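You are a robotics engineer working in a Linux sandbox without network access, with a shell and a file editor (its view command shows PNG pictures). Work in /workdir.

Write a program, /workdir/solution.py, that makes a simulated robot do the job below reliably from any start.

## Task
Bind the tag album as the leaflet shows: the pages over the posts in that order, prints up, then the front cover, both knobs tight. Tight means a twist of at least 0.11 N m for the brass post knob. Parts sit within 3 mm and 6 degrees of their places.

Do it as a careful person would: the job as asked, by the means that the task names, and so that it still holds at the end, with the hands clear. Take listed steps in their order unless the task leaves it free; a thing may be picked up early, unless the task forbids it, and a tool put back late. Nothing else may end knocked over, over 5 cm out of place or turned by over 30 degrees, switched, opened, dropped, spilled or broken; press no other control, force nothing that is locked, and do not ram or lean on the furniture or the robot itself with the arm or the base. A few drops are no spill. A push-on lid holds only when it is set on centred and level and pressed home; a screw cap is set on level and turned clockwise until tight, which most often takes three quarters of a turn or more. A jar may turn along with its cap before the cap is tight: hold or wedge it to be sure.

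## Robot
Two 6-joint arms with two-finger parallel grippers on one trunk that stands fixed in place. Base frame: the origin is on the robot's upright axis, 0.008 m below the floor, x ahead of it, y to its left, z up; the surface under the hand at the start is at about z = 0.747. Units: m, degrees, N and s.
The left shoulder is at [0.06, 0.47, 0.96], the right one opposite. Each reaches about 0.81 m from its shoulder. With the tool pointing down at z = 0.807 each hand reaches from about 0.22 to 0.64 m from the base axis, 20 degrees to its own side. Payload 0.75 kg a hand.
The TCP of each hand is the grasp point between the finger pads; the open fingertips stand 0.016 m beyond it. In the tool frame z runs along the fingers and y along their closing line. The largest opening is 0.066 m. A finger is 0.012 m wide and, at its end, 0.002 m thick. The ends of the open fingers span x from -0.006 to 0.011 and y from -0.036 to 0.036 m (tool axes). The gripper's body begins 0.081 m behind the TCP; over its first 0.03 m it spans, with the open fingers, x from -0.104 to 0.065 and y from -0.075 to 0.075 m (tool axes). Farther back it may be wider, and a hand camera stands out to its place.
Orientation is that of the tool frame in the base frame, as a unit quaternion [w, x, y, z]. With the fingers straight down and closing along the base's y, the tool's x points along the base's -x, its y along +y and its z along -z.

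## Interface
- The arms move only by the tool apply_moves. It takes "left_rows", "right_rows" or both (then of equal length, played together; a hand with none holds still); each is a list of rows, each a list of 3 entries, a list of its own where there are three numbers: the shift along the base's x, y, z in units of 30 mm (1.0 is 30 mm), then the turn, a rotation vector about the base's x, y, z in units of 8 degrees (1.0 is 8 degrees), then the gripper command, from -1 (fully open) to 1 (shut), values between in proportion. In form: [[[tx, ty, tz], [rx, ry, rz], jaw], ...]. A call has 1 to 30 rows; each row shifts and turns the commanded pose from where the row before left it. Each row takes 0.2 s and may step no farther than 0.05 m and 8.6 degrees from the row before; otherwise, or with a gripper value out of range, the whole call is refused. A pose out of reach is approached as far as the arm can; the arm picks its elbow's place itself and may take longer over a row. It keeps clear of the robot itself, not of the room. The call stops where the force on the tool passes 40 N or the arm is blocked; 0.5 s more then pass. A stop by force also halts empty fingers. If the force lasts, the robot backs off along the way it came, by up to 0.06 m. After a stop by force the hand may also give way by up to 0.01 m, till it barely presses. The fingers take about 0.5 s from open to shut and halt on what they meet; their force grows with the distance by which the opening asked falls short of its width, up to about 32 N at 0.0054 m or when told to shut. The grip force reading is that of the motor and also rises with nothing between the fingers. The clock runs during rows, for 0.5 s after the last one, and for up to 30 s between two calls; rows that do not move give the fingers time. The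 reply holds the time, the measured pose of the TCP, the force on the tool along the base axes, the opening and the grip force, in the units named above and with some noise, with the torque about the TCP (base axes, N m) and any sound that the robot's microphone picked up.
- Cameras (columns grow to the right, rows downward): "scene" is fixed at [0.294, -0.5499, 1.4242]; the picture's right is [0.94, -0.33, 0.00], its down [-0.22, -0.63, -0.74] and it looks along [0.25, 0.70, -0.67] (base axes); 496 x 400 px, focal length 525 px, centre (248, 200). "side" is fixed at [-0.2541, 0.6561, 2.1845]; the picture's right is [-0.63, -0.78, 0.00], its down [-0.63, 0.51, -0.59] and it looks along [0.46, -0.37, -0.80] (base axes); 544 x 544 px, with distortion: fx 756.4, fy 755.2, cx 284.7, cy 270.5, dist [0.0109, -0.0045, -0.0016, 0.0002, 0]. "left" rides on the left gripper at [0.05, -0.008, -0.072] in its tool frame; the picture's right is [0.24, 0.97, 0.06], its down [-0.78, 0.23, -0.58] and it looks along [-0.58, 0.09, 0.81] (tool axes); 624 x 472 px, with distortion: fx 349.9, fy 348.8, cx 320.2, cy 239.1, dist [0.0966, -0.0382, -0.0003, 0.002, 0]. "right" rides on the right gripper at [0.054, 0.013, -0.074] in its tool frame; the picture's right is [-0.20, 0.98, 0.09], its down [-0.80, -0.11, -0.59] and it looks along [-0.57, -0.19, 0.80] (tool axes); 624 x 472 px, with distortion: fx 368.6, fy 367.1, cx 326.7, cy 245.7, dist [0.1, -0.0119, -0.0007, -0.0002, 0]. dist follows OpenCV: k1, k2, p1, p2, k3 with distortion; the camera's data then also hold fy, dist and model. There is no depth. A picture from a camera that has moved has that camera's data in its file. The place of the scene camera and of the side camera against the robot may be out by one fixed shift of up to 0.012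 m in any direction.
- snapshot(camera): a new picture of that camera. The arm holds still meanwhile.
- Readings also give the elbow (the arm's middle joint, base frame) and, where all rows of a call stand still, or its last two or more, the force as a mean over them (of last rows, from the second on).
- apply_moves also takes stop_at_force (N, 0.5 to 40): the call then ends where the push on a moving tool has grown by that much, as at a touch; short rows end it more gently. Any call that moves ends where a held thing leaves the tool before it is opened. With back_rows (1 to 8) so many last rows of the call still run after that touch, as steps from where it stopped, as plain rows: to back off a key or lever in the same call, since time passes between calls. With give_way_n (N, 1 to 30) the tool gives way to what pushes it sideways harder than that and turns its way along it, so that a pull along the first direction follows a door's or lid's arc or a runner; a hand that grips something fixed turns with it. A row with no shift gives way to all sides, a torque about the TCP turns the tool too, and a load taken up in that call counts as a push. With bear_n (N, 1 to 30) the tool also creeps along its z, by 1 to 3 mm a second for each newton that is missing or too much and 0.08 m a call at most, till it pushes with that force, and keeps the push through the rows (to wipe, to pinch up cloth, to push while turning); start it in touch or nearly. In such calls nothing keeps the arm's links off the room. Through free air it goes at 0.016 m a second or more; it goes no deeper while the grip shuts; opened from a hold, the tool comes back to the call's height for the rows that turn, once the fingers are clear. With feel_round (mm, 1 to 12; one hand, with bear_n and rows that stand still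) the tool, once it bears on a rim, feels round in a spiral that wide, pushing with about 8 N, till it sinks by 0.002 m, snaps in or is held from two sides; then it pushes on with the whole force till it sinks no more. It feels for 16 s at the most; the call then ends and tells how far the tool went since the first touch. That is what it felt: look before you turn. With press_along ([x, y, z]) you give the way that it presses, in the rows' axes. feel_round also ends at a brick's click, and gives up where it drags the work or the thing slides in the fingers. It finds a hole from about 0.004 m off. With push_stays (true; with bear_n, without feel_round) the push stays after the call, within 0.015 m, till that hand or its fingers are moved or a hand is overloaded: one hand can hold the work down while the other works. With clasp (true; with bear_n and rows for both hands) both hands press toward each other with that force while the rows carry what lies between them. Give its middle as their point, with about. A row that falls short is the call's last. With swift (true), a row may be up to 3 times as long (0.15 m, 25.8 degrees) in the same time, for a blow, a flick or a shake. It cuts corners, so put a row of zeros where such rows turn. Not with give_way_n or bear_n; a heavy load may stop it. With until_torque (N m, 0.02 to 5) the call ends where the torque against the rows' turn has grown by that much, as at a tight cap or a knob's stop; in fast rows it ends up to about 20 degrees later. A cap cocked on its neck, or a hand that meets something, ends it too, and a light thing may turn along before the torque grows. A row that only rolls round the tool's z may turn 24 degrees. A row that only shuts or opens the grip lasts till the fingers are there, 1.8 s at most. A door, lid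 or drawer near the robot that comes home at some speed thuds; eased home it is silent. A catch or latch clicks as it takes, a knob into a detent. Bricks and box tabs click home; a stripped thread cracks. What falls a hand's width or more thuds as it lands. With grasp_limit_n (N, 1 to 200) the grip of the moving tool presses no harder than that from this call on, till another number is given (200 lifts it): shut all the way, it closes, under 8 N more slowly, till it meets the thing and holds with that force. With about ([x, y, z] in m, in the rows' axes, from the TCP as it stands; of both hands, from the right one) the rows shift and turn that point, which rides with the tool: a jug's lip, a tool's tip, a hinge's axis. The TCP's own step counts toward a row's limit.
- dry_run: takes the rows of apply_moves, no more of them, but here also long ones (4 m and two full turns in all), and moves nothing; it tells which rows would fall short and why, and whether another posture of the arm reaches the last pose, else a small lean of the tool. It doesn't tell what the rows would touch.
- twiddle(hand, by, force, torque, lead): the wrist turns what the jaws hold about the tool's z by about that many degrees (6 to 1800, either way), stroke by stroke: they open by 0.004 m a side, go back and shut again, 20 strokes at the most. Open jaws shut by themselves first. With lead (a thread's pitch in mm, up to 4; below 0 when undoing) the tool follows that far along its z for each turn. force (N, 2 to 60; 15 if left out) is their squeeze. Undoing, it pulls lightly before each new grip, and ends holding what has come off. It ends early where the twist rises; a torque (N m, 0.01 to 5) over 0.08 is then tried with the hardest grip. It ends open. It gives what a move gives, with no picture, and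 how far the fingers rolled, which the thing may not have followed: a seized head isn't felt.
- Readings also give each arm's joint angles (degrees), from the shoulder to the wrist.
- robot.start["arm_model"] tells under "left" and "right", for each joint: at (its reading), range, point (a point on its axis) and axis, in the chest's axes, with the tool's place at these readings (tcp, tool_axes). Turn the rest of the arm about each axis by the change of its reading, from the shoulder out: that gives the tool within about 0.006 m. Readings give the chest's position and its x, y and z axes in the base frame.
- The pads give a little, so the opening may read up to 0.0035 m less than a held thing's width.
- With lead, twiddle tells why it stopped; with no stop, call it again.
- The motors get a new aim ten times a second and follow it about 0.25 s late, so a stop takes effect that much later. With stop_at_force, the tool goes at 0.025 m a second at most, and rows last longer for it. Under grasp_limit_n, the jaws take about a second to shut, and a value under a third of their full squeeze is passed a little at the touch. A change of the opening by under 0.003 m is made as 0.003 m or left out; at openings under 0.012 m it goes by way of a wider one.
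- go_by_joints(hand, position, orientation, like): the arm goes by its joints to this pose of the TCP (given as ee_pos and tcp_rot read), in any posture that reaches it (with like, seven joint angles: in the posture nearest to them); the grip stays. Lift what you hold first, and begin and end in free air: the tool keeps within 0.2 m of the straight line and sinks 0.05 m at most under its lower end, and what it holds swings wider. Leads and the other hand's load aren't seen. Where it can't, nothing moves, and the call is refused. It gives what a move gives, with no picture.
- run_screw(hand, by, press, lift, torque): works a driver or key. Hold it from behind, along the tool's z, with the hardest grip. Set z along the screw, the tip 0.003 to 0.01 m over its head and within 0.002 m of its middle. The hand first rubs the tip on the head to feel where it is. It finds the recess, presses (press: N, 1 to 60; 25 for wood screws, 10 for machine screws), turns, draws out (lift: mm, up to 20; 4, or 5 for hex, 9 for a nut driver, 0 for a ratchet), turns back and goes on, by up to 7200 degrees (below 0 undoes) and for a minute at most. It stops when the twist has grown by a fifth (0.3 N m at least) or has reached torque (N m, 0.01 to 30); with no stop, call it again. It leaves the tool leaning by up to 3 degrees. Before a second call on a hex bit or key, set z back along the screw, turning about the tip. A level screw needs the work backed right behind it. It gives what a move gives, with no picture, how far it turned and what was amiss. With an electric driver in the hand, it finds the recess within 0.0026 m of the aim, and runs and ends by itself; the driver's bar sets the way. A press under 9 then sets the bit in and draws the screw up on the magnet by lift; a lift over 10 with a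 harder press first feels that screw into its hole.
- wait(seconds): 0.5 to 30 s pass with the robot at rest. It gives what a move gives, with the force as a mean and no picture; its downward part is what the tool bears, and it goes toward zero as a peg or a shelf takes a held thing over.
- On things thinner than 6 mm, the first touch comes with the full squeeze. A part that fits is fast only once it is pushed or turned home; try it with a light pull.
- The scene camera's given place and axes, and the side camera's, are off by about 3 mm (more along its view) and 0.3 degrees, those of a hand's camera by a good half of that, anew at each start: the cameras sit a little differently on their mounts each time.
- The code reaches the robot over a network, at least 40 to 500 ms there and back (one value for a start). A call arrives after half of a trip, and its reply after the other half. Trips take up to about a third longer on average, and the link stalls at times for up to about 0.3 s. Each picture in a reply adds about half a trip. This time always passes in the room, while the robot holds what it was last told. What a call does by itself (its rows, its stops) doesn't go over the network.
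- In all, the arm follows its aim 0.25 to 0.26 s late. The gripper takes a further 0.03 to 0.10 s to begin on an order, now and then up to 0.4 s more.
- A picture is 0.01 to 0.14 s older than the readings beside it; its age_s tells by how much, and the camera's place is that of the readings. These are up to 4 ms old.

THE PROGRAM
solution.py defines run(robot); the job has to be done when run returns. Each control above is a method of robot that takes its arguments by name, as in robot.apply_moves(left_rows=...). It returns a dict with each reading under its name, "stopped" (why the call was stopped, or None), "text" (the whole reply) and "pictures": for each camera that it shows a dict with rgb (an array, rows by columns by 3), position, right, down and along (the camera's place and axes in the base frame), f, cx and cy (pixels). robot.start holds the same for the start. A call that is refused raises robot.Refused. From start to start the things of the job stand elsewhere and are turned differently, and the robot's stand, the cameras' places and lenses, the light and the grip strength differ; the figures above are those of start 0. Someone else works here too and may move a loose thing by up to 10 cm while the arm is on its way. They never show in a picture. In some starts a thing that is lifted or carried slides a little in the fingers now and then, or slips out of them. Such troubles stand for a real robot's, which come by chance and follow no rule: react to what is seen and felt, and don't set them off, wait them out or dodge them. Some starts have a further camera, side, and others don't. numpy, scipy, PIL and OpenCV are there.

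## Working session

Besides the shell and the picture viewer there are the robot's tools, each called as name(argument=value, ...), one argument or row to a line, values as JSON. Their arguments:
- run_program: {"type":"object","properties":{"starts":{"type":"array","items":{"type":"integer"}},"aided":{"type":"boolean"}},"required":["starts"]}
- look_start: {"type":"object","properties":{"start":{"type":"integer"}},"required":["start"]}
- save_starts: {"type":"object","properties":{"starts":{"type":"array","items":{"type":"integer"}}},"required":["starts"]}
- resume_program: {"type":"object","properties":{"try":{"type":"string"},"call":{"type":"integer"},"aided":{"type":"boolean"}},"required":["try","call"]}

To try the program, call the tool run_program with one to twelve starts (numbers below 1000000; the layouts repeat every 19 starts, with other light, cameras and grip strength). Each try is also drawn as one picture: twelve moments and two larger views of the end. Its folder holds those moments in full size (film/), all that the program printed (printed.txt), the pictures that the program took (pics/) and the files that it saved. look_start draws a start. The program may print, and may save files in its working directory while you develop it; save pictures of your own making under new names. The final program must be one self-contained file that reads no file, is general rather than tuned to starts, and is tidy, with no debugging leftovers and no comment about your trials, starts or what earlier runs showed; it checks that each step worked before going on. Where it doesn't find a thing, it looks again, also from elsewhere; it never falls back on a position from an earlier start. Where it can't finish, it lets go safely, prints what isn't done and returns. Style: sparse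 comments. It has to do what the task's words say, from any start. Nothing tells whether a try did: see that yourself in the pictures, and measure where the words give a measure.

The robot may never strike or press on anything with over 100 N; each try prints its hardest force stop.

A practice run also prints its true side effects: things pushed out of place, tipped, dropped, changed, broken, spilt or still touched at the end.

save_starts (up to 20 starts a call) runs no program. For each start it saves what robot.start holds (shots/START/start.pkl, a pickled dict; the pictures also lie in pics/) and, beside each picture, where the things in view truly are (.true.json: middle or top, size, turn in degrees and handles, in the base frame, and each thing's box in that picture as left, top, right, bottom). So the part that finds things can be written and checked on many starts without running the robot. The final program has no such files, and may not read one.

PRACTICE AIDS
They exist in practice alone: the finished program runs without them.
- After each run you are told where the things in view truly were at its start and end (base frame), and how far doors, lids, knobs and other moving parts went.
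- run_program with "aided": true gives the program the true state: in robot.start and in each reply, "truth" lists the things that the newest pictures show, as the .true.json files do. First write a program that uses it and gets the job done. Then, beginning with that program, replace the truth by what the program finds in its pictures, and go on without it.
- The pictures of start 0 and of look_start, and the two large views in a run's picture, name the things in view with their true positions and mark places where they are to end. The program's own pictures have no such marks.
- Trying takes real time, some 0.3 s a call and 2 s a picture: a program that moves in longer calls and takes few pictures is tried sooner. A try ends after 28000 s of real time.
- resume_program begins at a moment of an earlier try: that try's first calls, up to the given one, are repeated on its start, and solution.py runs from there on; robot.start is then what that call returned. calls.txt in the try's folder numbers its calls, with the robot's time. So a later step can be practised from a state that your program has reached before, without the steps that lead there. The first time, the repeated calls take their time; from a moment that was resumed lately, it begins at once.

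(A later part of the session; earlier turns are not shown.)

View /workdir/v/a.png

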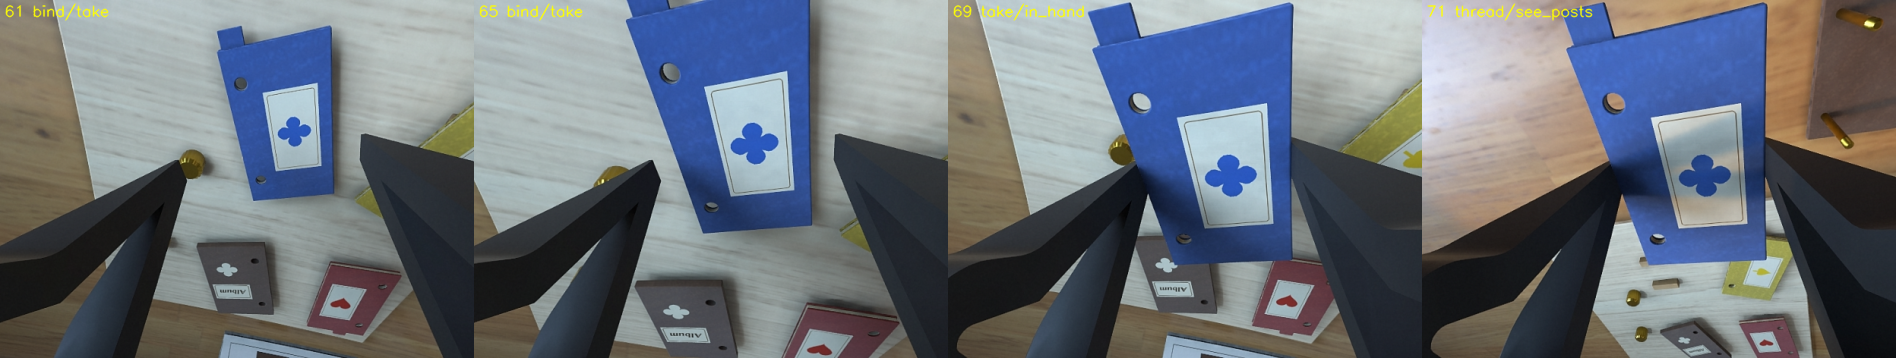

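```bash
cd /workdir && wc -l src/*.py dev/*.py && cat src/a_base.py src/b_vision.py
```

```text
   88 src/a_base.py
  342 src/b_vision.py
  267 src/c_arm.py
  109 src/d_scene.py
   30 src/e1.py
   38 src/e2.py
   24 src/e3.py
  346 src/f_job.py
   89 src/kin0.py
   44 dev/hooks.py
   21 dev/lib.py
   10 dev/mont.py
   15 dev/ov.py
   15 dev/ov2.py
   14 dev/sheet.py
    6 dev/show.py
   35 dev/t1.py
    6 dev/t10.py
    8 dev/t11.py
   19 dev/t12.py
    8 dev/t13.py
   18 dev/t14.py
    7 dev/t15.py
   15 dev/t16.py
   18 dev/t17.py
   36 dev/t18.py
   15 dev/t19.py
   10 dev/t2.py
   15 dev/t20.py
   15 dev/t3.py
   42 dev/t4.py
   25 dev/t5.py
   12 dev/t6.py
   31 dev/t7.py
   15 dev/t8.py
   29 dev/t9.py
   62 dev/x1.py
   27 dev/x2.py
 1926 total
"""Binds the tag album: pages in the leaflet's order, the front cover, then both knobs."""
import itertools

import cv2
import numpy as np
from scipy.ndimage import gaussian_filter1d
from scipy.optimize import least_squares, linear_sum_assignment
from scipy.spatial.transform import Rotation

MM = 1e-3
DEG = np.pi / 180
X, Y, Z = np.eye(3)
DOWN = np.diag([-1.0, 1.0, -1.0])


class Trouble(Exception):
    """A step did not work out."""


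# ---------------------------------------------------------------- geometry

def rot(v):
    return cv2.Rodrigues(np.asarray(v, float))[0]


def rotvec(R):
    return Rotation.from_matrix(R).as_rotvec()


def pose(R=np.eye(3), p=(0, 0, 0)):
    T = np.eye(4)
    T[:3, :3], T[:3, 3] = R, p
    return T


def shift(x=0.0, y=0.0, z=0.0):
    return pose(p=(x, y, z))


def inv(T):
    return pose(T[:3, :3].T, -T[:3, :3].T @ T[:3, 3])


def apply(T, P):
    return np.asarray(P) @ T[:3, :3].T + T[:3, 3]


def twist(d):
    return pose(rot(d[3:]), d[:3])


def untwist(T):
    return np.r_[T[:3, 3], rotvec(T[:3, :3])]


def step_to(A, B):
    """The shift and the turn, in base axes, that lead from one pose to another."""
    return np.r_[B[:3, 3] - A[:3, 3], rotvec(B[:3, :3] @ A[:3, :3].T)]


def norm(v):
    return np.linalg.norm(v, axis=-1)


def unit(v):
    return v / (norm(v)[..., None] + 1e-12)


def wrap(a):
    return (a + np.pi) % (2 * np.pi) - np.pi


def yaw_of(T):
    return np.arctan2(T[1, 0] - T[0, 1], T[0, 0] + T[1, 1])


def tilt_of(T):
    return np.arccos(np.clip(T[2, 2], -1, 1))


def flat(p, yaw):
    return pose(rot(Z * yaw), p)


def ring(n):
    a = np.arange(n) * 2 * np.pi / n
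    return np.c_[np.cos(a), np.sin(a), np.zeros(n)]


# ---------------------------------------------------------------- the parts' proportions
# Lengths are nominal; the common scale of the parts is measured at each start.
# A part's frame lies in the middle of its top face, with the holes toward -x.

HUES = {'blue': -113, 'purple': -64, 'pink': -13, 'red': 23, 'orange': 57, 'yellow': 83, 'green': 170}
HOLES = np.array([[-18.5, 31, 0], [-18.5, -31, 0]]) * MM
HOLE_R, POST_R, POST_H = 3.3 * MM, 2.5 * MM, 44 * MM
RIM, PRINT, BORE = range(3)


def outline(x0, x1, y0, y1, step):
    """Points round a rectangle, and their outward normals."""
    corners = np.array([[x0, y0, 0], [x1, y0, 0], [x1, y1, 0], [x0, y1, 0]])
    P, N = [], []
    for a, b in zip(corners, np.roll(corners, -1, 0)):
        n = int(norm(b - a) / step)
        P.append(a + (b - a) * ((np.arange(n) + 1) / (n + 1))[:, None])
        N.append(np.tile(np.cross(unit(b - a), Z), (n, 1)))
    return corners, np.vstack(P), np.vstack(N)


class Shape:
    """Edges of a flat part; every normal points away from the part's own colour."""

    def __init__(self, width, length, thick, label=None, clover=None):
        self.half = np.array([width, length]) * MM / 2
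        self.thick = thick * MM
        self.layered = label is not None and clover is None
        w, l = self.half
        self.corners, P, N = outline(-w, w, -l, l, 2.5 * MM)
        edges = [(P, N, RIM)]
        face = np.array(list(itertools.product(np.linspace(-w + 4 * MM, w - 3 * MM, 8),
                                               np.linspace(-l + 4 * MM, l - 4 * MM, 14), [0])))
        plain = norm(face[:, None] - HOLES).min(1) > 6 * MM
        self.label = None
        if label is not None:
            box = np.array(label) * MM
            self.label, P, N = outline(*box, 2 * MM)
            edges.append((P, -N, PRINT))
            self.white = (P - N * 3.5 * MM)[::2]
            plain &= ~np.all((face[:, :2] > box[::2] - 2 * MM) & (face[:, :2] < box[1::2] + 2 * MM), 1)
            edges += [(h + ring(12) * HOLE_R, -ring(12), BORE) for h in HOLES]
        if clover is not None:
            middle = np.r_[clover, 0] * MM
            plain &= norm(face - middle) > 11 * MM
            for d in ring(4):
                arc = ring(12)[ring(12) @ d > 0.3]
                edges.append((middle + d * 5.3 * MM + arc * 3.95 * MM, -arc, PRINT))
        self.face = face[plain]
        self.P = np.vstack([e[0] for e in edges])
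        self.N = np.vstack([e[1] for e in edges])
        self.kind = np.concatenate([np.full(len(e[0]), e[2]) for e in edges])


PAGE = Shape(54, 96, 4, label=(-8, 20.3, -25.1, 25.1))
FRONT = Shape(56, 98, 5, label=(-10, 24.3, 0.9, 23.1), clover=(7.1, -20))
BACK = Shape(56, 98, 5)
SLAB = np.array(list(itertools.product((-28, 28), (-49, 56), (0, -5)))) * MM


def turned(*profile):
    return np.vstack([ring(24) * r + Z * z for r, z in profile])


def post_bodies(base, top=POST_H):
    return [h + turned((POST_R, base), (POST_R, top - 1.2 * MM), (1.4 * MM, top)) for h in HOLES]


KNOB_R, KNOB_H = 8.5 * MM, 14 * MM
KNOB = turned((KNOB_R, 0), (KNOB_R, KNOB_H - 2 * MM), (KNOB_R - 1.7 * MM, KNOB_H))


# ---------------------------------------------------------------- pictures

def slack(across, up, tilt, turn):
    """How far a fit may stray from its guess, in mm and degrees."""
    return np.array([across * MM, across * MM, up * MM, tilt * DEG, tilt * DEG, turn * DEG])


FREE, LYING = slack(20, 20, 15, 15), slack(15, 0.7, 0.2, 15)


class View:
    def __init__(self, pic):
        self.rgb = np.ascontiguousarray(pic['rgb'])
        self.img = cv2.GaussianBlur(self.rgb.astype(np.float32), (0, 0), 0.6)
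        self.size = np.array(self.rgb.shape[1::-1])
        self.f = np.array([pic['f'], pic.get('fy', pic['f'])])
        self.c = np.array([pic['cx'], pic['cy']]) - 0.5
        self.dist = np.array(pic.get('dist', np.zeros(5)), float)
        self.K = np.array([[self.f[0], 0, self.c[0]], [0, self.f[1], self.c[1]], [0, 0, 1]])
        axes = Rotation.from_matrix(np.c_[pic['right'], pic['down'], pic['along']]).as_matrix()
        self.T = pose(axes, pic['position'])
        self.hidden = np.zeros(self.rgb.shape[:2], np.uint8)
        r, g, b = cv2.split(self.img + 3)
        self.brass = np.maximum(1 - b / np.minimum((r + g) / 2, 1.35 * np.minimum(r, g)), 0.1)

    def pix(self, P):
        """Pixels of points that are given in the camera's frame."""
        n = np.clip(P[..., :2] / np.maximum(P[..., 2:], 1e-4), -20, 20)
        x, y = n[..., 0], n[..., 1]
        r = np.minimum(x * x + y * y, 1.6)
        k1, k2, p1, p2, k3 = self.dist
        bend = np.stack([2 * p1 * x * y + p2 * (r + 2 * x * x), p1 * (r + 2 * y * y) + 2 * p2 * x * y], -1)
        return (n * (1 + r * (k1 + r * (k2 + r * k3)))[..., None] + bend) * self.f + self.c

    def rays(self, uv):
        n = cv2.undistortPoints(np.asarray(uv, float).reshape(-1, 1, 2), self.K, self.dist)[:, 0]
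        return np.c_[n, np.ones(len(n))]

    def sample(self, uv, img=None):
        img = self.img if img is None else img
        grid = uv.reshape(uv.shape[0], -1, 2).astype(np.float32)
        got = cv2.remap(img, grid, None, cv2.INTER_LINEAR, borderMode=cv2.BORDER_REPLICATE)
        return got.reshape(uv.shape[:-1] + img.shape[2:])

    def shows(self, uv, hidden=None):
        inside = np.all((uv > 3) & (uv < self.size - 4), -1)
        ij = np.clip(np.rint(uv), 0, self.size - 1).astype(int)
        return inside & ((self.hidden if hidden is None else hidden)[ij[..., 1], ij[..., 0]] == 0)

    def blot(self, mask, P, margin):
        hull = cv2.convexHull(np.rint(self.pix(P)).astype(np.int32))
        cv2.fillConvexPoly(mask, hull, 1)
        cv2.polylines(mask, [hull], True, 1, 2 * int(margin) + 1)


def tint(rgb):
    """Two colour ratios that shade leaves alone, and the log brightness."""
    L = np.log(np.asarray(rgb, np.float32) + 8)
    return np.stack([L[..., 0] - L[..., 1], (L[..., 0] + L[..., 1]) / 2 - L[..., 2], L.mean(-1)], -1)


def likeness(rgb, colour):
    a, b = tint(rgb), tint(colour)
    spread = 0.08 + 0.15 * norm(b[..., :2])
    d = (norm(a[..., :2] - b[..., :2]) / spread) ** 2 + ((a[..., 2] - b[..., 2]) / 0.3) ** 2
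    return 1 / (1 + d * d / 4)


def peak(values, at):
    """Sub-sample places of the row maxima next to the given indices."""
    rows = np.arange(len(values))
    at = np.clip(at, 1, values.shape[1] - 2)
    for _ in range(2):
        step = np.argmax([values[rows, at], values[rows, at - 1], values[rows, at + 1]], 0)
        at = np.clip(at + np.array([0, -1, 1])[step], 1, values.shape[1] - 2)
    a, b, c = values[rows, at - 1], values[rows, at], values[rows, at + 1]
    return at + np.clip((a - c) / np.minimum(2 * (a - 2 * b + c), -1e-9), -0.5, 0.5)


def seek_edges(view, uv, normal, reach, colour):
    """How far along each normal the colour ends, and how clearly."""
    step = max(0.5, reach / 12)
    t = np.arange(-int(reach / step) - 5, int(reach / step) + 6) * step
    line = uv[:, None] + t[:, None] * normal[:, None]
    side = normal[:, None, ::-1] * [1.3, -1.3]
    profile = (view.sample(line - side) + view.sample(line) + view.sample(line + side)) / 3
    slope = norm(gaussian_filter1d(profile, 1.2, axis=1, order=1)) / (np.mean(colour) + 20)
    like = likeness(profile, colour)
    inner, outer = np.roll(like, 4, 1), np.roll(like, -4, 1)
    score = slope / (slope + 0.06) * (0.03 + inner) * (1.25 - outer) * view.shows(line)
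    score[:, :5] = score[:, -5:] = 0
    at = np.argmax(score / (1 + (t / reach) ** 2), 1)
    return t[0] + peak(slope, at) * step, score[np.arange(len(at)), at]


def edge_rows(view, T, P, N, along):
    """Pixels, picture normals and pose derivatives of edge points."""
    C = apply(T, P)
    uv = view.pix(C)
    D = np.stack([(view.pix(C + T[:3, k] * 1e-5) - uv) / 1e-5 for k in range(3)], -1)
    normal = unit(np.einsum('nij,nj->ni', D, along))[:, ::-1] * [1, -1]
    G = np.einsum('ni,nij->nj', normal, D)
    sign = np.sign(np.sum(G * N, 1))[:, None]
    return uv, normal * sign, np.c_[G, np.cross(P, G)] * sign


class Fit:
    """A flat part's pose in a camera's frame, fitted to its edges."""

    def __init__(self, view, shape, T, reaches=(14, 8, 5, 3, 2.5), posts=0.0, loose=FREE):
        self.shape, self.T, self.good, self.share, self.count = shape, T, False, 0.0, 0
        self.white = self.tint = None
        prior = np.diag(1 / loose ** 2)
        for reach in reaches:
            eye = inv(self.T)[:3, 3]
            hidden = view.hidden
            if posts:
                hidden = hidden.copy()
                for P in post_bodies(0, posts):
                    view.blot(hidden, apply(self.T, P), 3)
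            face = view.pix(apply(self.T, shape.face))
            face = face[view.shows(face, hidden)]
            if eye[2] < 8 * MM or len(face) < 6:
                return
            self.colour = np.median(view.sample(face), 0)
            P, N = shape.P.copy(), shape.N
            walled = (shape.kind != PRINT) & (np.sum((eye - P) * N, 1) > 0)
            trust = np.where(walled & (shape.layered | (shape.kind == BORE)), 0.3, 1.0)
            if not shape.layered:
                P[walled & (shape.kind == RIM), 2] = -shape.thick
            uv, normal, J = edge_rows(view, self.T, P, N, np.cross(Z, N))
            seen = view.shows(uv, hidden)
            if reach > 6:
                seen &= shape.kind != BORE
            if seen.sum() < 25:
                return
            J, kind = J[seen], shape.kind[seen]
            gap, clear = seek_edges(view, uv[seen], normal[seen], reach, self.colour)
            weight = trust[seen] * np.minimum(clear / 0.25, 1)
            back, d = untwist(inv(self.T) @ T), np.zeros(6)
            for width in (1, 0.6, 0.35, 0.25):
                w = weight / (1 + ((gap - J @ d) / (reach * width)) ** 2) ** 2 * (2.5 / reach) ** 2
                self.info = J.T @ (J * w[:, None])
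                d = np.linalg.solve(self.info + prior, J.T @ (w * gap) + prior @ back)
            self.T = self.T @ twist(d)
        hit = (np.abs(gap - J @ d) < 1.2) & (clear > 0.08)
        self.count, self.share, self.shown = int(hit.sum()), hit.mean(), seen.mean()
        shares = [hit[kind == k].mean() for k in (RIM, PRINT) if np.sum(kind == k) > 12]
        self.good = self.count >= 40 and self.share > 0.6 and min(shares, default=0) > 0.45
        if shape.label is not None:
            white = view.pix(apply(self.T, shape.white))
            white = white[view.shows(white, hidden)]
            if len(white) > 5:
                self.white = np.median(view.sample(white), 0)
                self.tint = tint(self.colour * 200 / (self.white + 1)) - tint([200, 200, 200])


def quads(channel, least):
    """Four-cornered bright patches of a one-channel picture, at many thresholds."""
    found = []
    low, high = np.percentile(channel, [3, 99.9])
    for level in np.linspace(low, high, 26)[1:-1]:
        contours, tree = cv2.findContours((channel > level).astype(np.uint8), cv2.RETR_CCOMP, cv2.CHAIN_APPROX_SIMPLE)
        for contour, links in zip(contours, tree[0] if contours else ()):
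            if links[3] >= 0 or len(contour) < 4:
                continue
            area = cv2.contourArea(contour)
            if not least < area < channel.size / 4:
                continue
            hull = cv2.convexHull(contour)
            if len(hull) < 4 or area < 0.75 * cv2.contourArea(hull):
                continue
            quad = cv2.approxPolyN(hull.astype(np.float32), 4).reshape(-1, 2)
            if len(quad) == 4 and cv2.contourArea(hull) > 0.88 * cv2.contourArea(quad):
                if cv2.contourArea(quad, True) > 0:
                    quad = quad[::-1]
                if all(norm(quad[:, None] - other).min(1).max() > 2 + 0.04 * area ** 0.5 for other in found):
                    found.append(quad.astype(float))
    return found


def quad_poses(view, quad, corners):
    rays = view.rays(quad)[:, :2]
    for k in range(4):
        n, turns, places, errors = cv2.solvePnPGeneric(corners, np.roll(rays, k, 0), np.eye(3), None,
                                                       flags=cv2.SOLVEPNP_IPPE)
        for turn, place, error in zip(turns, places, np.ravel(errors)):
            if error * view.f[0] < 1.5 + 0.01 * norm(quad[0] - quad[2]):
                yield pose(rot(turn.ravel()), place.ravel())


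def find_prints(view, most_tilt=35 * DEG):
    """Every page or front cover whose label is in full view."""
    fits = []
    for quad in quads(np.sqrt(view.img.min(2)), 150):
        if not view.shows(quad.mean(0)):
            continue
        for shape in (PAGE, FRONT):
            for T in quad_poses(view, quad, shape.label):
                if tilt_of(view.T @ T) > most_tilt or T[2, 3] > 0.6:
                    continue
                face = view.pix(apply(T, shape.face))
                face = face[view.shows(face)]
                if len(face) < 15:
                    continue
                colours = view.sample(face)
                colour = np.median(colours, 0)
                white = np.median(view.sample(view.pix(apply(T, shape.white))), 0)
                if likeness(colours, colour).mean() > 0.55 and np.min(colour / (white + 1)) < 0.88:
                    fits.append(Fit(view, shape, T, (7, 5, 3, 2.5)))
    kept = []
    for fit in sorted((f for f in fits if f.good and f.white is not None), key=lambda f: -f.share):
        if all(norm(unit(fit.T[:3, 3]) - unit(k.T[:3, 3])) * k.T[2, 3] > 20 * MM for k in kept):
            kept.append(fit)
    return kept



def silhouette(view, T, body):
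    """Evenly spaced points on a convex body's outline, with their outward and tangent directions."""
    uv = view.pix(apply(T, body))
    hull = cv2.convexHull(uv.astype(np.float32), returnPoints=False).ravel()
    loop = np.r_[hull, hull[0]]
    run = np.r_[0, np.cumsum(norm(np.diff(uv[loop], axis=0)))]
    at = np.linspace(0, run[-1], 48, endpoint=False)
    P = np.stack([np.interp(at, run, column) for column in body[loop].T], 1)
    return P, P - body.mean(0), np.roll(P, -1, 0) - np.roll(P, 1, 0)


class BrassFit:
    """The pose of brass bodies in the base frame, fitted to their outlines in one or more views."""

    def __init__(self, views, bodies, T, loose, reaches=(12, 8, 5, 3, 3)):
        self.T, self.good, self.share = T, False, 0.0
        prior = np.diag(1 / np.r_[loose, 0.5] ** 2)
        for reach in reaches:
            rows = [self.edges(view, body, reach) for view in views for body in bodies]
            J, gap, drop, seen = (np.concatenate(column) for column in zip(*rows))
            back, d = np.r_[untwist(inv(self.T) @ T), 0], np.zeros(7)
            for width in (1, 0.6, 0.35, 0.3):
                w = seen * np.clip(drop / 0.25, 0, 1) ** 2 / (1 + ((gap - J @ d) / (reach * width)) ** 2) ** 2 / reach
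                d = np.linalg.solve(J.T @ (J * w[:, None]) + prior, J.T @ (w * gap) + prior @ back)
            self.T = self.T @ twist(d[:6])
        hit = seen & (np.abs(gap - J @ d) < 1.3) & (drop > 0.07)
        hits, shown = (x.reshape(len(views), len(bodies), -1).sum((0, 2)) for x in (hit, seen))
        self.hits, self.share, self.swell = hits, hits.sum() / max(shown.sum(), 1), d[6]
        self.good = hits.min() >= 12 and self.share > 0.55 and abs(self.swell) < 2.5

    def edges(self, view, body, reach):
        T = inv(view.T) @ self.T
        uv, normal, J = edge_rows(view, T, *silhouette(view, T, body))
        t = np.arange(-reach - 2, reach + 2.1, 0.5)
        line = uv[:, None] + t[:, None] * normal[:, None]
        drop = -7 * gaussian_filter1d(view.sample(line, view.brass), 1.5, axis=1, order=1) * view.shows(line)
        at = np.argmax(drop / (1 + (t / reach) ** 2), 1)
        seen = view.shows(uv) & (apply(T, body)[:, 2].min() > 0.01)
        return np.c_[J, np.ones(len(J))], t[0] + peak(drop, at) * 0.5, drop[np.arange(len(at)), at], seen


def brass_spots(view):
    """Rays, in the base frame, to the middles of small brass-coloured patches, with the patches' sizes."""
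    spots = []
    for level in (0.8, 0.72, 0.64, 0.56, 0.48, 0.4):
        _, _, stats, middles = cv2.connectedComponentsWithStats(((view.brass > level) & (view.hidden == 0)).astype(np.uint8))
        for area, uv in zip(stats[1:, cv2.CC_STAT_AREA], middles[1:]):
            if 20 < area < 5000:
                spots = [s for s in spots if norm(s[0] - uv) > 4] + [(uv, area)]
    spots.sort(key=lambda s: -s[1])
    return [(view.T[:3, :3] @ view.rays(uv)[0], area / view.f[0] ** 2) for uv, area in spots[:40]]
```

```bash
cd /workdir && cat src/c_arm.py src/d_scene.py
```

```text
# ---------------------------------------------------------------- the arms

JOINTS = [0, 1, 3, 4, 5, 6]
SHOULDER, WRIST = 1, [3, 4, 5]
FRICTION = np.array([0.18, 1.27, 0.4, 0.15, 0.22, 0.16]) * DEG
SCATTER = np.array([0.1, 0.2, 0.2, 0.1, 0.15, 0.1]) * DEG
REACH, OPEN, TIP = 0.588, 66 * MM, 16 * MM
STILL = [[0, 0, 0], [0, 0, 0]]
# Sections through a finger: z, half width, inner face and outer face.
FINGER = np.array([(16.3, 4.8, 0, 2), (-29, 17.5, 3, 17), (-36, 23, 4, 22), (-50, 28, 5, 32)]) * MM


class Halted(Trouble):
    """A move was cut short."""


def hand_pose(p, yaw=0.0, lean=0.0):
    """Fingers down, turned by yaw and leaning so that they point away from the camera."""
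    return pose(rot(Z * yaw) @ rot(-Y * lean) @ DOWN, p)


def heading(T):
    return np.arctan2(-T[0, 1], T[1, 1])


class Arm:
    """One arm. Joint values are readings; poses are true ones, after the calibration."""

    def __init__(self, robot, side):
        start, model = robot.start, robot.start['arm_model'][side]
        self.robot, self.side, self.other = robot, side, None
        chest = np.round(start['chest position'], 3)
        self.q0 = np.array(model['at'])[JOINTS] * DEG
        self.range = np.array(model['range'])[JOINTS] * DEG
        self.points = np.array(model['point'])[JOINTS] + chest
        self.axes = unit(np.array(model['axis'])[JOINTS])
        self.T0 = pose(Rotation.from_matrix(np.transpose(model['tool_axes'])).as_matrix(), model['tcp'] + chest)
        self.shoulder, self.wrist = self.points[1], apply(inv(self.T0), self.points[4])
        self.sign = np.sign(self.shoulder[1])
        self.offset, self.mount_error = np.zeros(6), np.zeros(6)
        self.read(start)
        self.lens = View(robot.snapshot(camera=side)['pictures'][side])
        self.mount = inv(self.at()) @ self.lens.T
        self.mask_margin = 14
        self.command, self.opening, self.queue = self.q.copy(), OPEN, []
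        # Lag filter: errors of the commanded pose (6), sag gains (3) and a local joint bias (6).
        self.lag = np.r_[np.zeros(6), np.array([-3.2, -1.0, 0.5]) * DEG, np.zeros(6)]
        self.lag_cov = np.diag(np.r_[np.zeros(6), np.array([0.7, 1.2, 1.0]) * DEG, SCATTER] ** 2)
        self.lose_command()

    def chain(self, q):
        """The model's tool pose, Jacobian and joint points at these angles."""
        T, A, P = np.eye(4), np.zeros((6, 3)), np.zeros((6, 3))
        for j, (axis, point) in enumerate(zip(self.axes, self.points)):
            A[j], P[j] = T[:3, :3] @ axis, apply(T, point)
            R = rot(axis * (q[j] - self.q0[j]))
            T = T @ pose(R, point - R @ point)
        T = T @ self.T0
        return T, np.vstack([np.cross(A, T[:3, 3] - P).T, A.T]), P

    def at(self, q=None):
        return self.chain((self.q if q is None else q) + self.offset)[0]

    def eye(self):
        return self.mount @ twist(self.mount_error)

    def stretch(self, T):
        return norm(apply(T, self.wrist) - self.shoulder)

    def within_reach(self, T):
        out = apply(T, self.wrist) - self.shoulder
        beyond = norm(out[:2]) - np.sqrt(max(REACH ** 2 - out[2] ** 2, 0))
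        return shift(*(-unit(out[:2]) * max(beyond, 0))) @ T

    def solve(self, T, q=None):
        """Joint readings for a true pose."""
        fresh = q is None
        if fresh:
            out, out0 = apply(T, self.wrist) - self.shoulder, self.points[4] - self.shoulder
            swing = wrap(np.arctan2(out[1], out[0]) - np.arctan2(out0[1], out0[0]))
            q = np.r_[self.q0[0] + swing * self.axes[0, 2], np.array([35, 70, 0, 75, 0]) * DEG]
            F, J, _ = self.chain(q)
            q[5] = wrap(heading(T) - heading(F)) * np.sign(J[5, 5])
        for _ in range(40):
            F, J, _ = self.chain(q + self.offset)
            miss = step_to(F, T)
            if np.abs(miss).max() < 1e-5:
                return np.r_[q[:5], wrap(q[5])] if fresh else q
            step = np.linalg.solve(J.T @ J + 1e-7 * np.eye(6), J.T @ miss)
            q = q + step * min(1, 0.3 / np.abs(step).max())
            q[2] = max(q[2], 15 * DEG)
        raise Trouble(f'a pose is out of the {self.side} arm\'s reach')

    def can(self, T):
        if self.stretch(T) > REACH + 1e-4:
            return False
        try:
            q = self.solve(T)
        except Trouble:
            return False
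        spare = np.array([5, 1, 5, 10, 6, 18]) * DEG
        return bool(np.all((q > self.range[:, 0] + spare) & (q < self.range[:, 1] - spare)) and q[4] > 15 * DEG)

    def read(self, reply):
        """Takes the joints from all the rounded readings together."""
        q = np.array(reply[f'{self.side}_joint angles'])[JOINTS] * DEG
        F, J, P = self.chain(q)
        R = Rotation.from_quat(np.roll(reply[f'{self.side}_tcp_rot'], -1)).as_matrix()
        elbow = np.zeros((3, 6))
        elbow[:, :2] = np.cross(J[3:, :2].T, P[2] - P[:2]).T
        rounding = np.repeat([1.5e-4, 8e-4, 3e-4, 7e-4, 7e-4], 3)
        miss = np.r_[reply[f'{self.side}_ee_pos'] - F[:3, 3], rotvec(R @ F[:3, :3].T),
                     reply[f'{self.side}_elbow'] - P[2], np.zeros(6)]
        rows = np.vstack([J, elbow, np.eye(6)]) / rounding[:, None]
        self.q = q + np.linalg.lstsq(rows, miss / rounding, rcond=None)[0]
        self.width = reply[f'{self.side}_grip_width']

    def lag_rows(self, q):
        """How the filter's states add to command minus reading."""
        F, J, P = self.chain(q)
        A = J[3:].T
        arm, tool = np.sum(np.cross(P[4] - P, Z) * A, 1), A @ np.cross(F[:3, 2], Z) * 0.1
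        sag = np.zeros((6, 3))
        sag[[1, 2, 4], [0, 1, 2]] = -arm[1], -arm[2] - 0.6 * tool[2], -tool[4]
        axes = np.eye(6)
        axes[3:, 3:] = F[:3, :3]
        return np.hstack([-np.linalg.solve(J, axes), sag, np.eye(6)])

    def lose_command(self):
        self.command = self.q + self.lag_rows(self.q) @ self.lag
        self.lag_cov[:6] = self.lag_cov[:, :6] = 0
        self.lag_cov[:6, :6] = np.diag(np.r_[np.array([4, 4, 10]) * MM, np.full(3, DEG)] ** 2)
        self.queue = []

    def learn(self, before, way):
        """Updates the lag filter after a move through free air."""
        fade = np.r_[np.ones(9), np.full(6, np.exp(-norm(self.q - before) / (25 * DEG) - 0.03))]
        self.lag *= fade
        P = self.lag_cov * np.outer(fade, fade) + np.diag((1 - fade ** 2) * np.r_[np.zeros(9), 1.3 * SCATTER] ** 2)
        H = self.lag_rows(self.q)
        miss = self.command - self.q - FRICTION * way - H @ self.lag
        noise = np.where(way == 0, 3 * FRICTION + 0.5 * DEG, SCATTER) ** 2
        gain = P @ H.T @ np.linalg.inv(H @ P @ H.T + np.diag(noise))
        self.lag += gain @ miss
        self.lag_cov = P - gain @ H @ P
        self.command = self.command - H[:, :6] @ self.lag[:6]
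        self.lag[:6] = 0

    def plan(self, path, speed=1.0, rest=1):
        """Queues rows along these joint values, each joint led by its friction."""
        last = self.q
        self.before, self.way = self.q, np.zeros(6)
        for q in path:
            self.way = np.where(np.abs(q - last) > 0.02 * DEG, np.sign(q - last), self.way)
            goal, last = q + self.lag_rows(q) @ self.lag + FRICTION * self.way, q
            for n in itertools.count(1):
                poses = [self.chain(c)[0] for c in np.linspace(self.command, goal, n + 1)]
                steps = np.array([step_to(a, b).reshape(2, 3) for a, b in zip(poses, poses[1:])])
                if np.all(norm(steps) < [0.045 * speed, 8.4 * DEG]):
                    break
            self.queue += [[(p / 0.03).tolist(), (r / (8 * DEG)).tolist()] for p, r in steps]
            self.command = goal
        self.queue += [STILL] * rest

    def play(self, touching=False, **options):
        """Plays the queued rows, together with any that the other arm has waiting."""
        arms = [arm for arm in (self, self.other) if arm.queue]
        while any(arm.queue for arm in arms):
            n = min(30, max(len(arm.queue) for arm in arms))
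            rows = {}
            for arm in arms:
                jaw = float(np.clip(1 - 2 * arm.opening / OPEN, -1, 1))
                rows[f'{arm.side}_rows'] = [row + [jaw] for row in (arm.queue + [STILL] * n)[:n]]
                arm.queue = arm.queue[n:]
            reply = self.robot.apply_moves(**rows, **options)
            self.read(reply)
            self.other.read(reply)
            if reply['stopped']:
                for arm in arms:
                    arm.lose_command()
                raise Halted(f'the {self.side} arm was stopped: {reply["stopped"]}')
        for arm in arms:
            if arm is not self or not touching:
                arm.learn(arm.before, arm.way)

    def follow(self, path, speed=1.0, touching=False, rest=2, **options):
        self.plan(path, speed, rest)
        self.play(touching, **options)

    def route(self, *goals):
        """Joint values along straight lines through these poses, turning the way the wrist allows."""
        path = [self.q]
        for goal in goals:
            here, J, _ = self.chain(path[-1] + self.offset)
            rough = (self.solve(goal) - path[-1])[[0, 5]] @ np.sign(J[5, [0, 5]])
            turn = rough + wrap(heading(goal) - heading(here) - rough)
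            tip = rotvec(rot(-Z * turn) @ goal[:3, :3] @ here[:3, :3].T)
            line = goal[:3, 3] - here[:3, 3]
            n = int(max(norm(line) / 0.038, np.hypot(turn, norm(tip)) / (8 * DEG))) + 1
            for a in np.arange(1, n) / n:
                T = pose(rot(Z * turn * a) @ rot(tip * a) @ here[:3, :3], here[:3, 3] + line * a)
                path.append(self.solve(self.within_reach(T), path[-1]))
            path.append(self.solve(goal, path[-1]))
        return path[1:]

    def go(self, *goals, speed=1.0, touching=False):
        if self.queue:
            self.play()
        self.follow(self.route(*goals), speed, touching)

    def grip(self, opening, force=None):
        self.opening = opening
        self.queue.append(STILL)
        self.play(True, **({} if force is None else {'grasp_limit_n': force}))

    def swung(self, q, point, z):
        """These joints, with the shoulder alone turned till a point of the tool is at height z."""
        q = q.copy()
        for _ in range(3):
            F, J, P = self.chain(q + self.offset)
            p = apply(F, point)
            q[SHOULDER] += (z - p[2]) / np.cross(J[3:, SHOULDER], p - P[SHOULDER])[2]
        return q

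    def above(self, T, point, height):
        return self.at(self.swung(self.solve(T), point, apply(T, point)[2] + height))

    def aim(self, T, point, within, turn=1 * DEG, tries=7):
        """Trims the wrist, so that a swing of the shoulder brings the point to where T has it."""
        goal = apply(T, point)
        for n in range(tries + 1):
            F, J, P = self.chain(self.swung(self.q, point, goal[2]) + self.offset)
            p = apply(F, point)
            miss = np.r_[(goal - p)[:2], wrap(heading(T) - heading(F))]
            if n == tries or norm(miss / [within, within, turn]) < 1 + 0.1 * n:
                return miss
            A = J[3:, WRIST].T
            trim = np.zeros(6)
            trim[WRIST] = np.linalg.solve(np.vstack([np.cross(A, p - P[WRIST]).T[:2], A[:, 2]]), miss)
            share = np.abs(trim[WRIST]) / [within / 0.2, within / 0.2, turn]
            trim[WRIST] *= (share > 0.5) | (share == share.max())
            # Small steps stick, so each joint takes a run-up.
            run_up = self.q + trim - np.sign(trim) * np.maximum(np.abs(trim), 1.3 * DEG)
            self.follow([run_up, run_up, self.q + trim])

    def swing(self, point, z, touching=False):
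        goal = self.swung(self.q, point, z)
        n = int(abs(goal - self.q)[SHOULDER] / (0.6 * DEG)) + 1
        self.follow(np.linspace(self.q, goal, n + 1)[1:], touching=touching)
        return apply(self.at(), point)[2]

    def blot_fingers(self, view, width):
        back = inv(self.eye())
        for side in (-1, 1):
            cuts = [[(x, side * (width / 2 + y), z) for x in (-half, half) for y in faces] for z, half, *faces in FINGER]
            for a, b in zip(cuts, cuts[1:]):
                view.blot(view.hidden, apply(back, a + b), self.mask_margin)

    def look(self):
        view = View(self.robot.snapshot(camera=self.side)['pictures'][self.side])
        F, J, _ = self.chain(self.q)
        self.q = self.q + np.linalg.solve(J, step_to(F, view.T @ inv(self.mount)))
        view.T = self.at() @ self.eye()
        self.blot_fingers(view, self.width)
        return view


# ---------------------------------------------------------------- the parts' places and the calibration

LEVEL = [0, 1, 2, 5]


def adjoint(T):
    A = np.zeros((6, 6))
    A[:3, :3] = A[3:, 3:] = T[:3, :3]
    A[:3, 3:] = np.cross(T[:3, 3], T[:3, :3].T).T
    return A


def scaled(T, factor):
    return pose(T[:3, :3], T[:3, 3] * factor)


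def levelled(T):
    return flat(T[:3, 3], yaw_of(T))


def fit_weights(fit):
    """Square root of a fit's information, allowing for some play in the camera's place."""
    A = adjoint(inv(fit.T)) * np.repeat([0.2 * MM, 0.07 * DEG], 3)
    return np.linalg.cholesky(np.linalg.inv(1.5 * np.linalg.inv(fit.info + np.eye(6)) + A @ A.T)).T


def hue(tone):
    return np.arctan2(tone[..., 1], tone[..., 0])


class Part:
    def __init__(self, shape, T, name=None):
        self.shape, self.T, self.name, self.tints, self.moved = shape, T, name, [], False

    @property
    def hue(self):
        return hue(np.mean(self.tints, 0))

    def resembles(self, fit):
        if fit.shape is not self.shape or self.shape is not PAGE or fit.tint is None:
            return fit.shape is self.shape
        return abs(wrap(hue(fit.tint) - self.hue)) < 15 * DEG


class Scene:
    def __init__(self, arms):
        self.arms, self.scale, self.parts, self.sightings = arms, 1.0, [], []

    def placed(self, view, fit):
        return view.T @ scaled(fit.T, self.scale)

    def seen(self, view, T):
        return scaled(inv(view.T) @ T, 1 / self.scale)

    def resting(self, view, fit, z=None):
        """The level pose, at height z if that is known, that suits a fit best."""
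        T = self.placed(view, fit)
        level = flat(np.r_[T[:2, 3], T[2, 3] if z is None else z], yaw_of(T))
        free, L, d = LEVEL if z is None else [0, 1, 5], fit_weights(fit), np.zeros(6)
        d[free] = np.linalg.lstsq(L[:, free], L @ untwist(inv(level) @ T), rcond=None)[0]
        return level @ twist(d)

    def note(self, arm, view, fits):
        """Adds the parts in a picture to the calibration."""
        for fit in fits:
            T = self.placed(view, fit)
            if fit.share < 0.75 or norm(fit.T[:3, 3]) > 0.45 or tilt_of(T) > 12 * DEG:
                continue
            same = [p for p in self.parts if p.resembles(fit) and norm(p.T[:2, 3] - T[:2, 3]) < 0.06
                    and abs(wrap(yaw_of(p.T) - yaw_of(T))) < 15 * DEG]
            if not same:
                same = [Part(fit.shape, levelled(T))]
                self.parts += same
            same[0].tints.append(fit.tint)
            self.sightings.append((arm, arm.q, same[0], fit.T, fit_weights(fit)))
        self.adjust()

    def adjust(self):
        """Fits joint offsets, camera mounts, the parts' scale and their places to all sightings."""
        spread = np.r_[np.array([1, 0.7, 0.7, 3, 2, 2]) * DEG, np.full(3, 2 * MM), np.full(3, 0.2 * DEG)]
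        spread = np.r_[spread, spread, 0.05, np.ones(4 * len(self.parts))]
        for width in (100, 30, 10, 5, 4):
            H = np.diag(1 / spread ** 2)
            now = [np.r_[arm.offset, arm.mount_error] for arm in self.arms]
            g = -H @ np.r_[now[0], now[1], self.scale - 1, np.zeros(4 * len(self.parts))]
            self.misfits = []
            for arm, q, part, T, L in self.sightings:
                F, J, P = arm.chain(q + arm.offset)
                camera = F @ arm.eye()
                a, k = 12 * self.arms.index(arm), 25 + 4 * self.parts.index(part)
                A = np.zeros((6, len(g)))
                A[:, a:a + 6] = adjoint(inv(part.T)) @ np.vstack([np.cross(P, J[3:].T).T, J[3:]])
                A[:, a + 6:a + 12] = adjoint(inv(part.T) @ camera)
                A[:3, 24] = T[:3, :3].T @ T[:3, 3]
                A[LEVEL, range(k, k + 4)] = -1
                miss, A = L @ untwist(inv(camera @ scaled(T, self.scale)) @ part.T), L @ A
                weight = 1 / (1 + miss @ miss / width ** 2)
                H += weight * A.T @ A
                g += weight * A.T @ miss
                self.misfits.append(norm(miss))
            d = np.linalg.solve(H, g)
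            for arm, step in zip(self.arms, d[:24].reshape(2, 12)):
                arm.offset, arm.mount_error = arm.offset + step[:6], arm.mount_error + step[6:]
            self.scale += d[24]
            for part, step in zip(self.parts, d[25:].reshape(-1, 4)):
                part.T = part.T @ flat(step[:3], step[3])
        self.doubt = np.sqrt(np.diag(np.linalg.inv(H)))[:24].reshape(2, 12)
```

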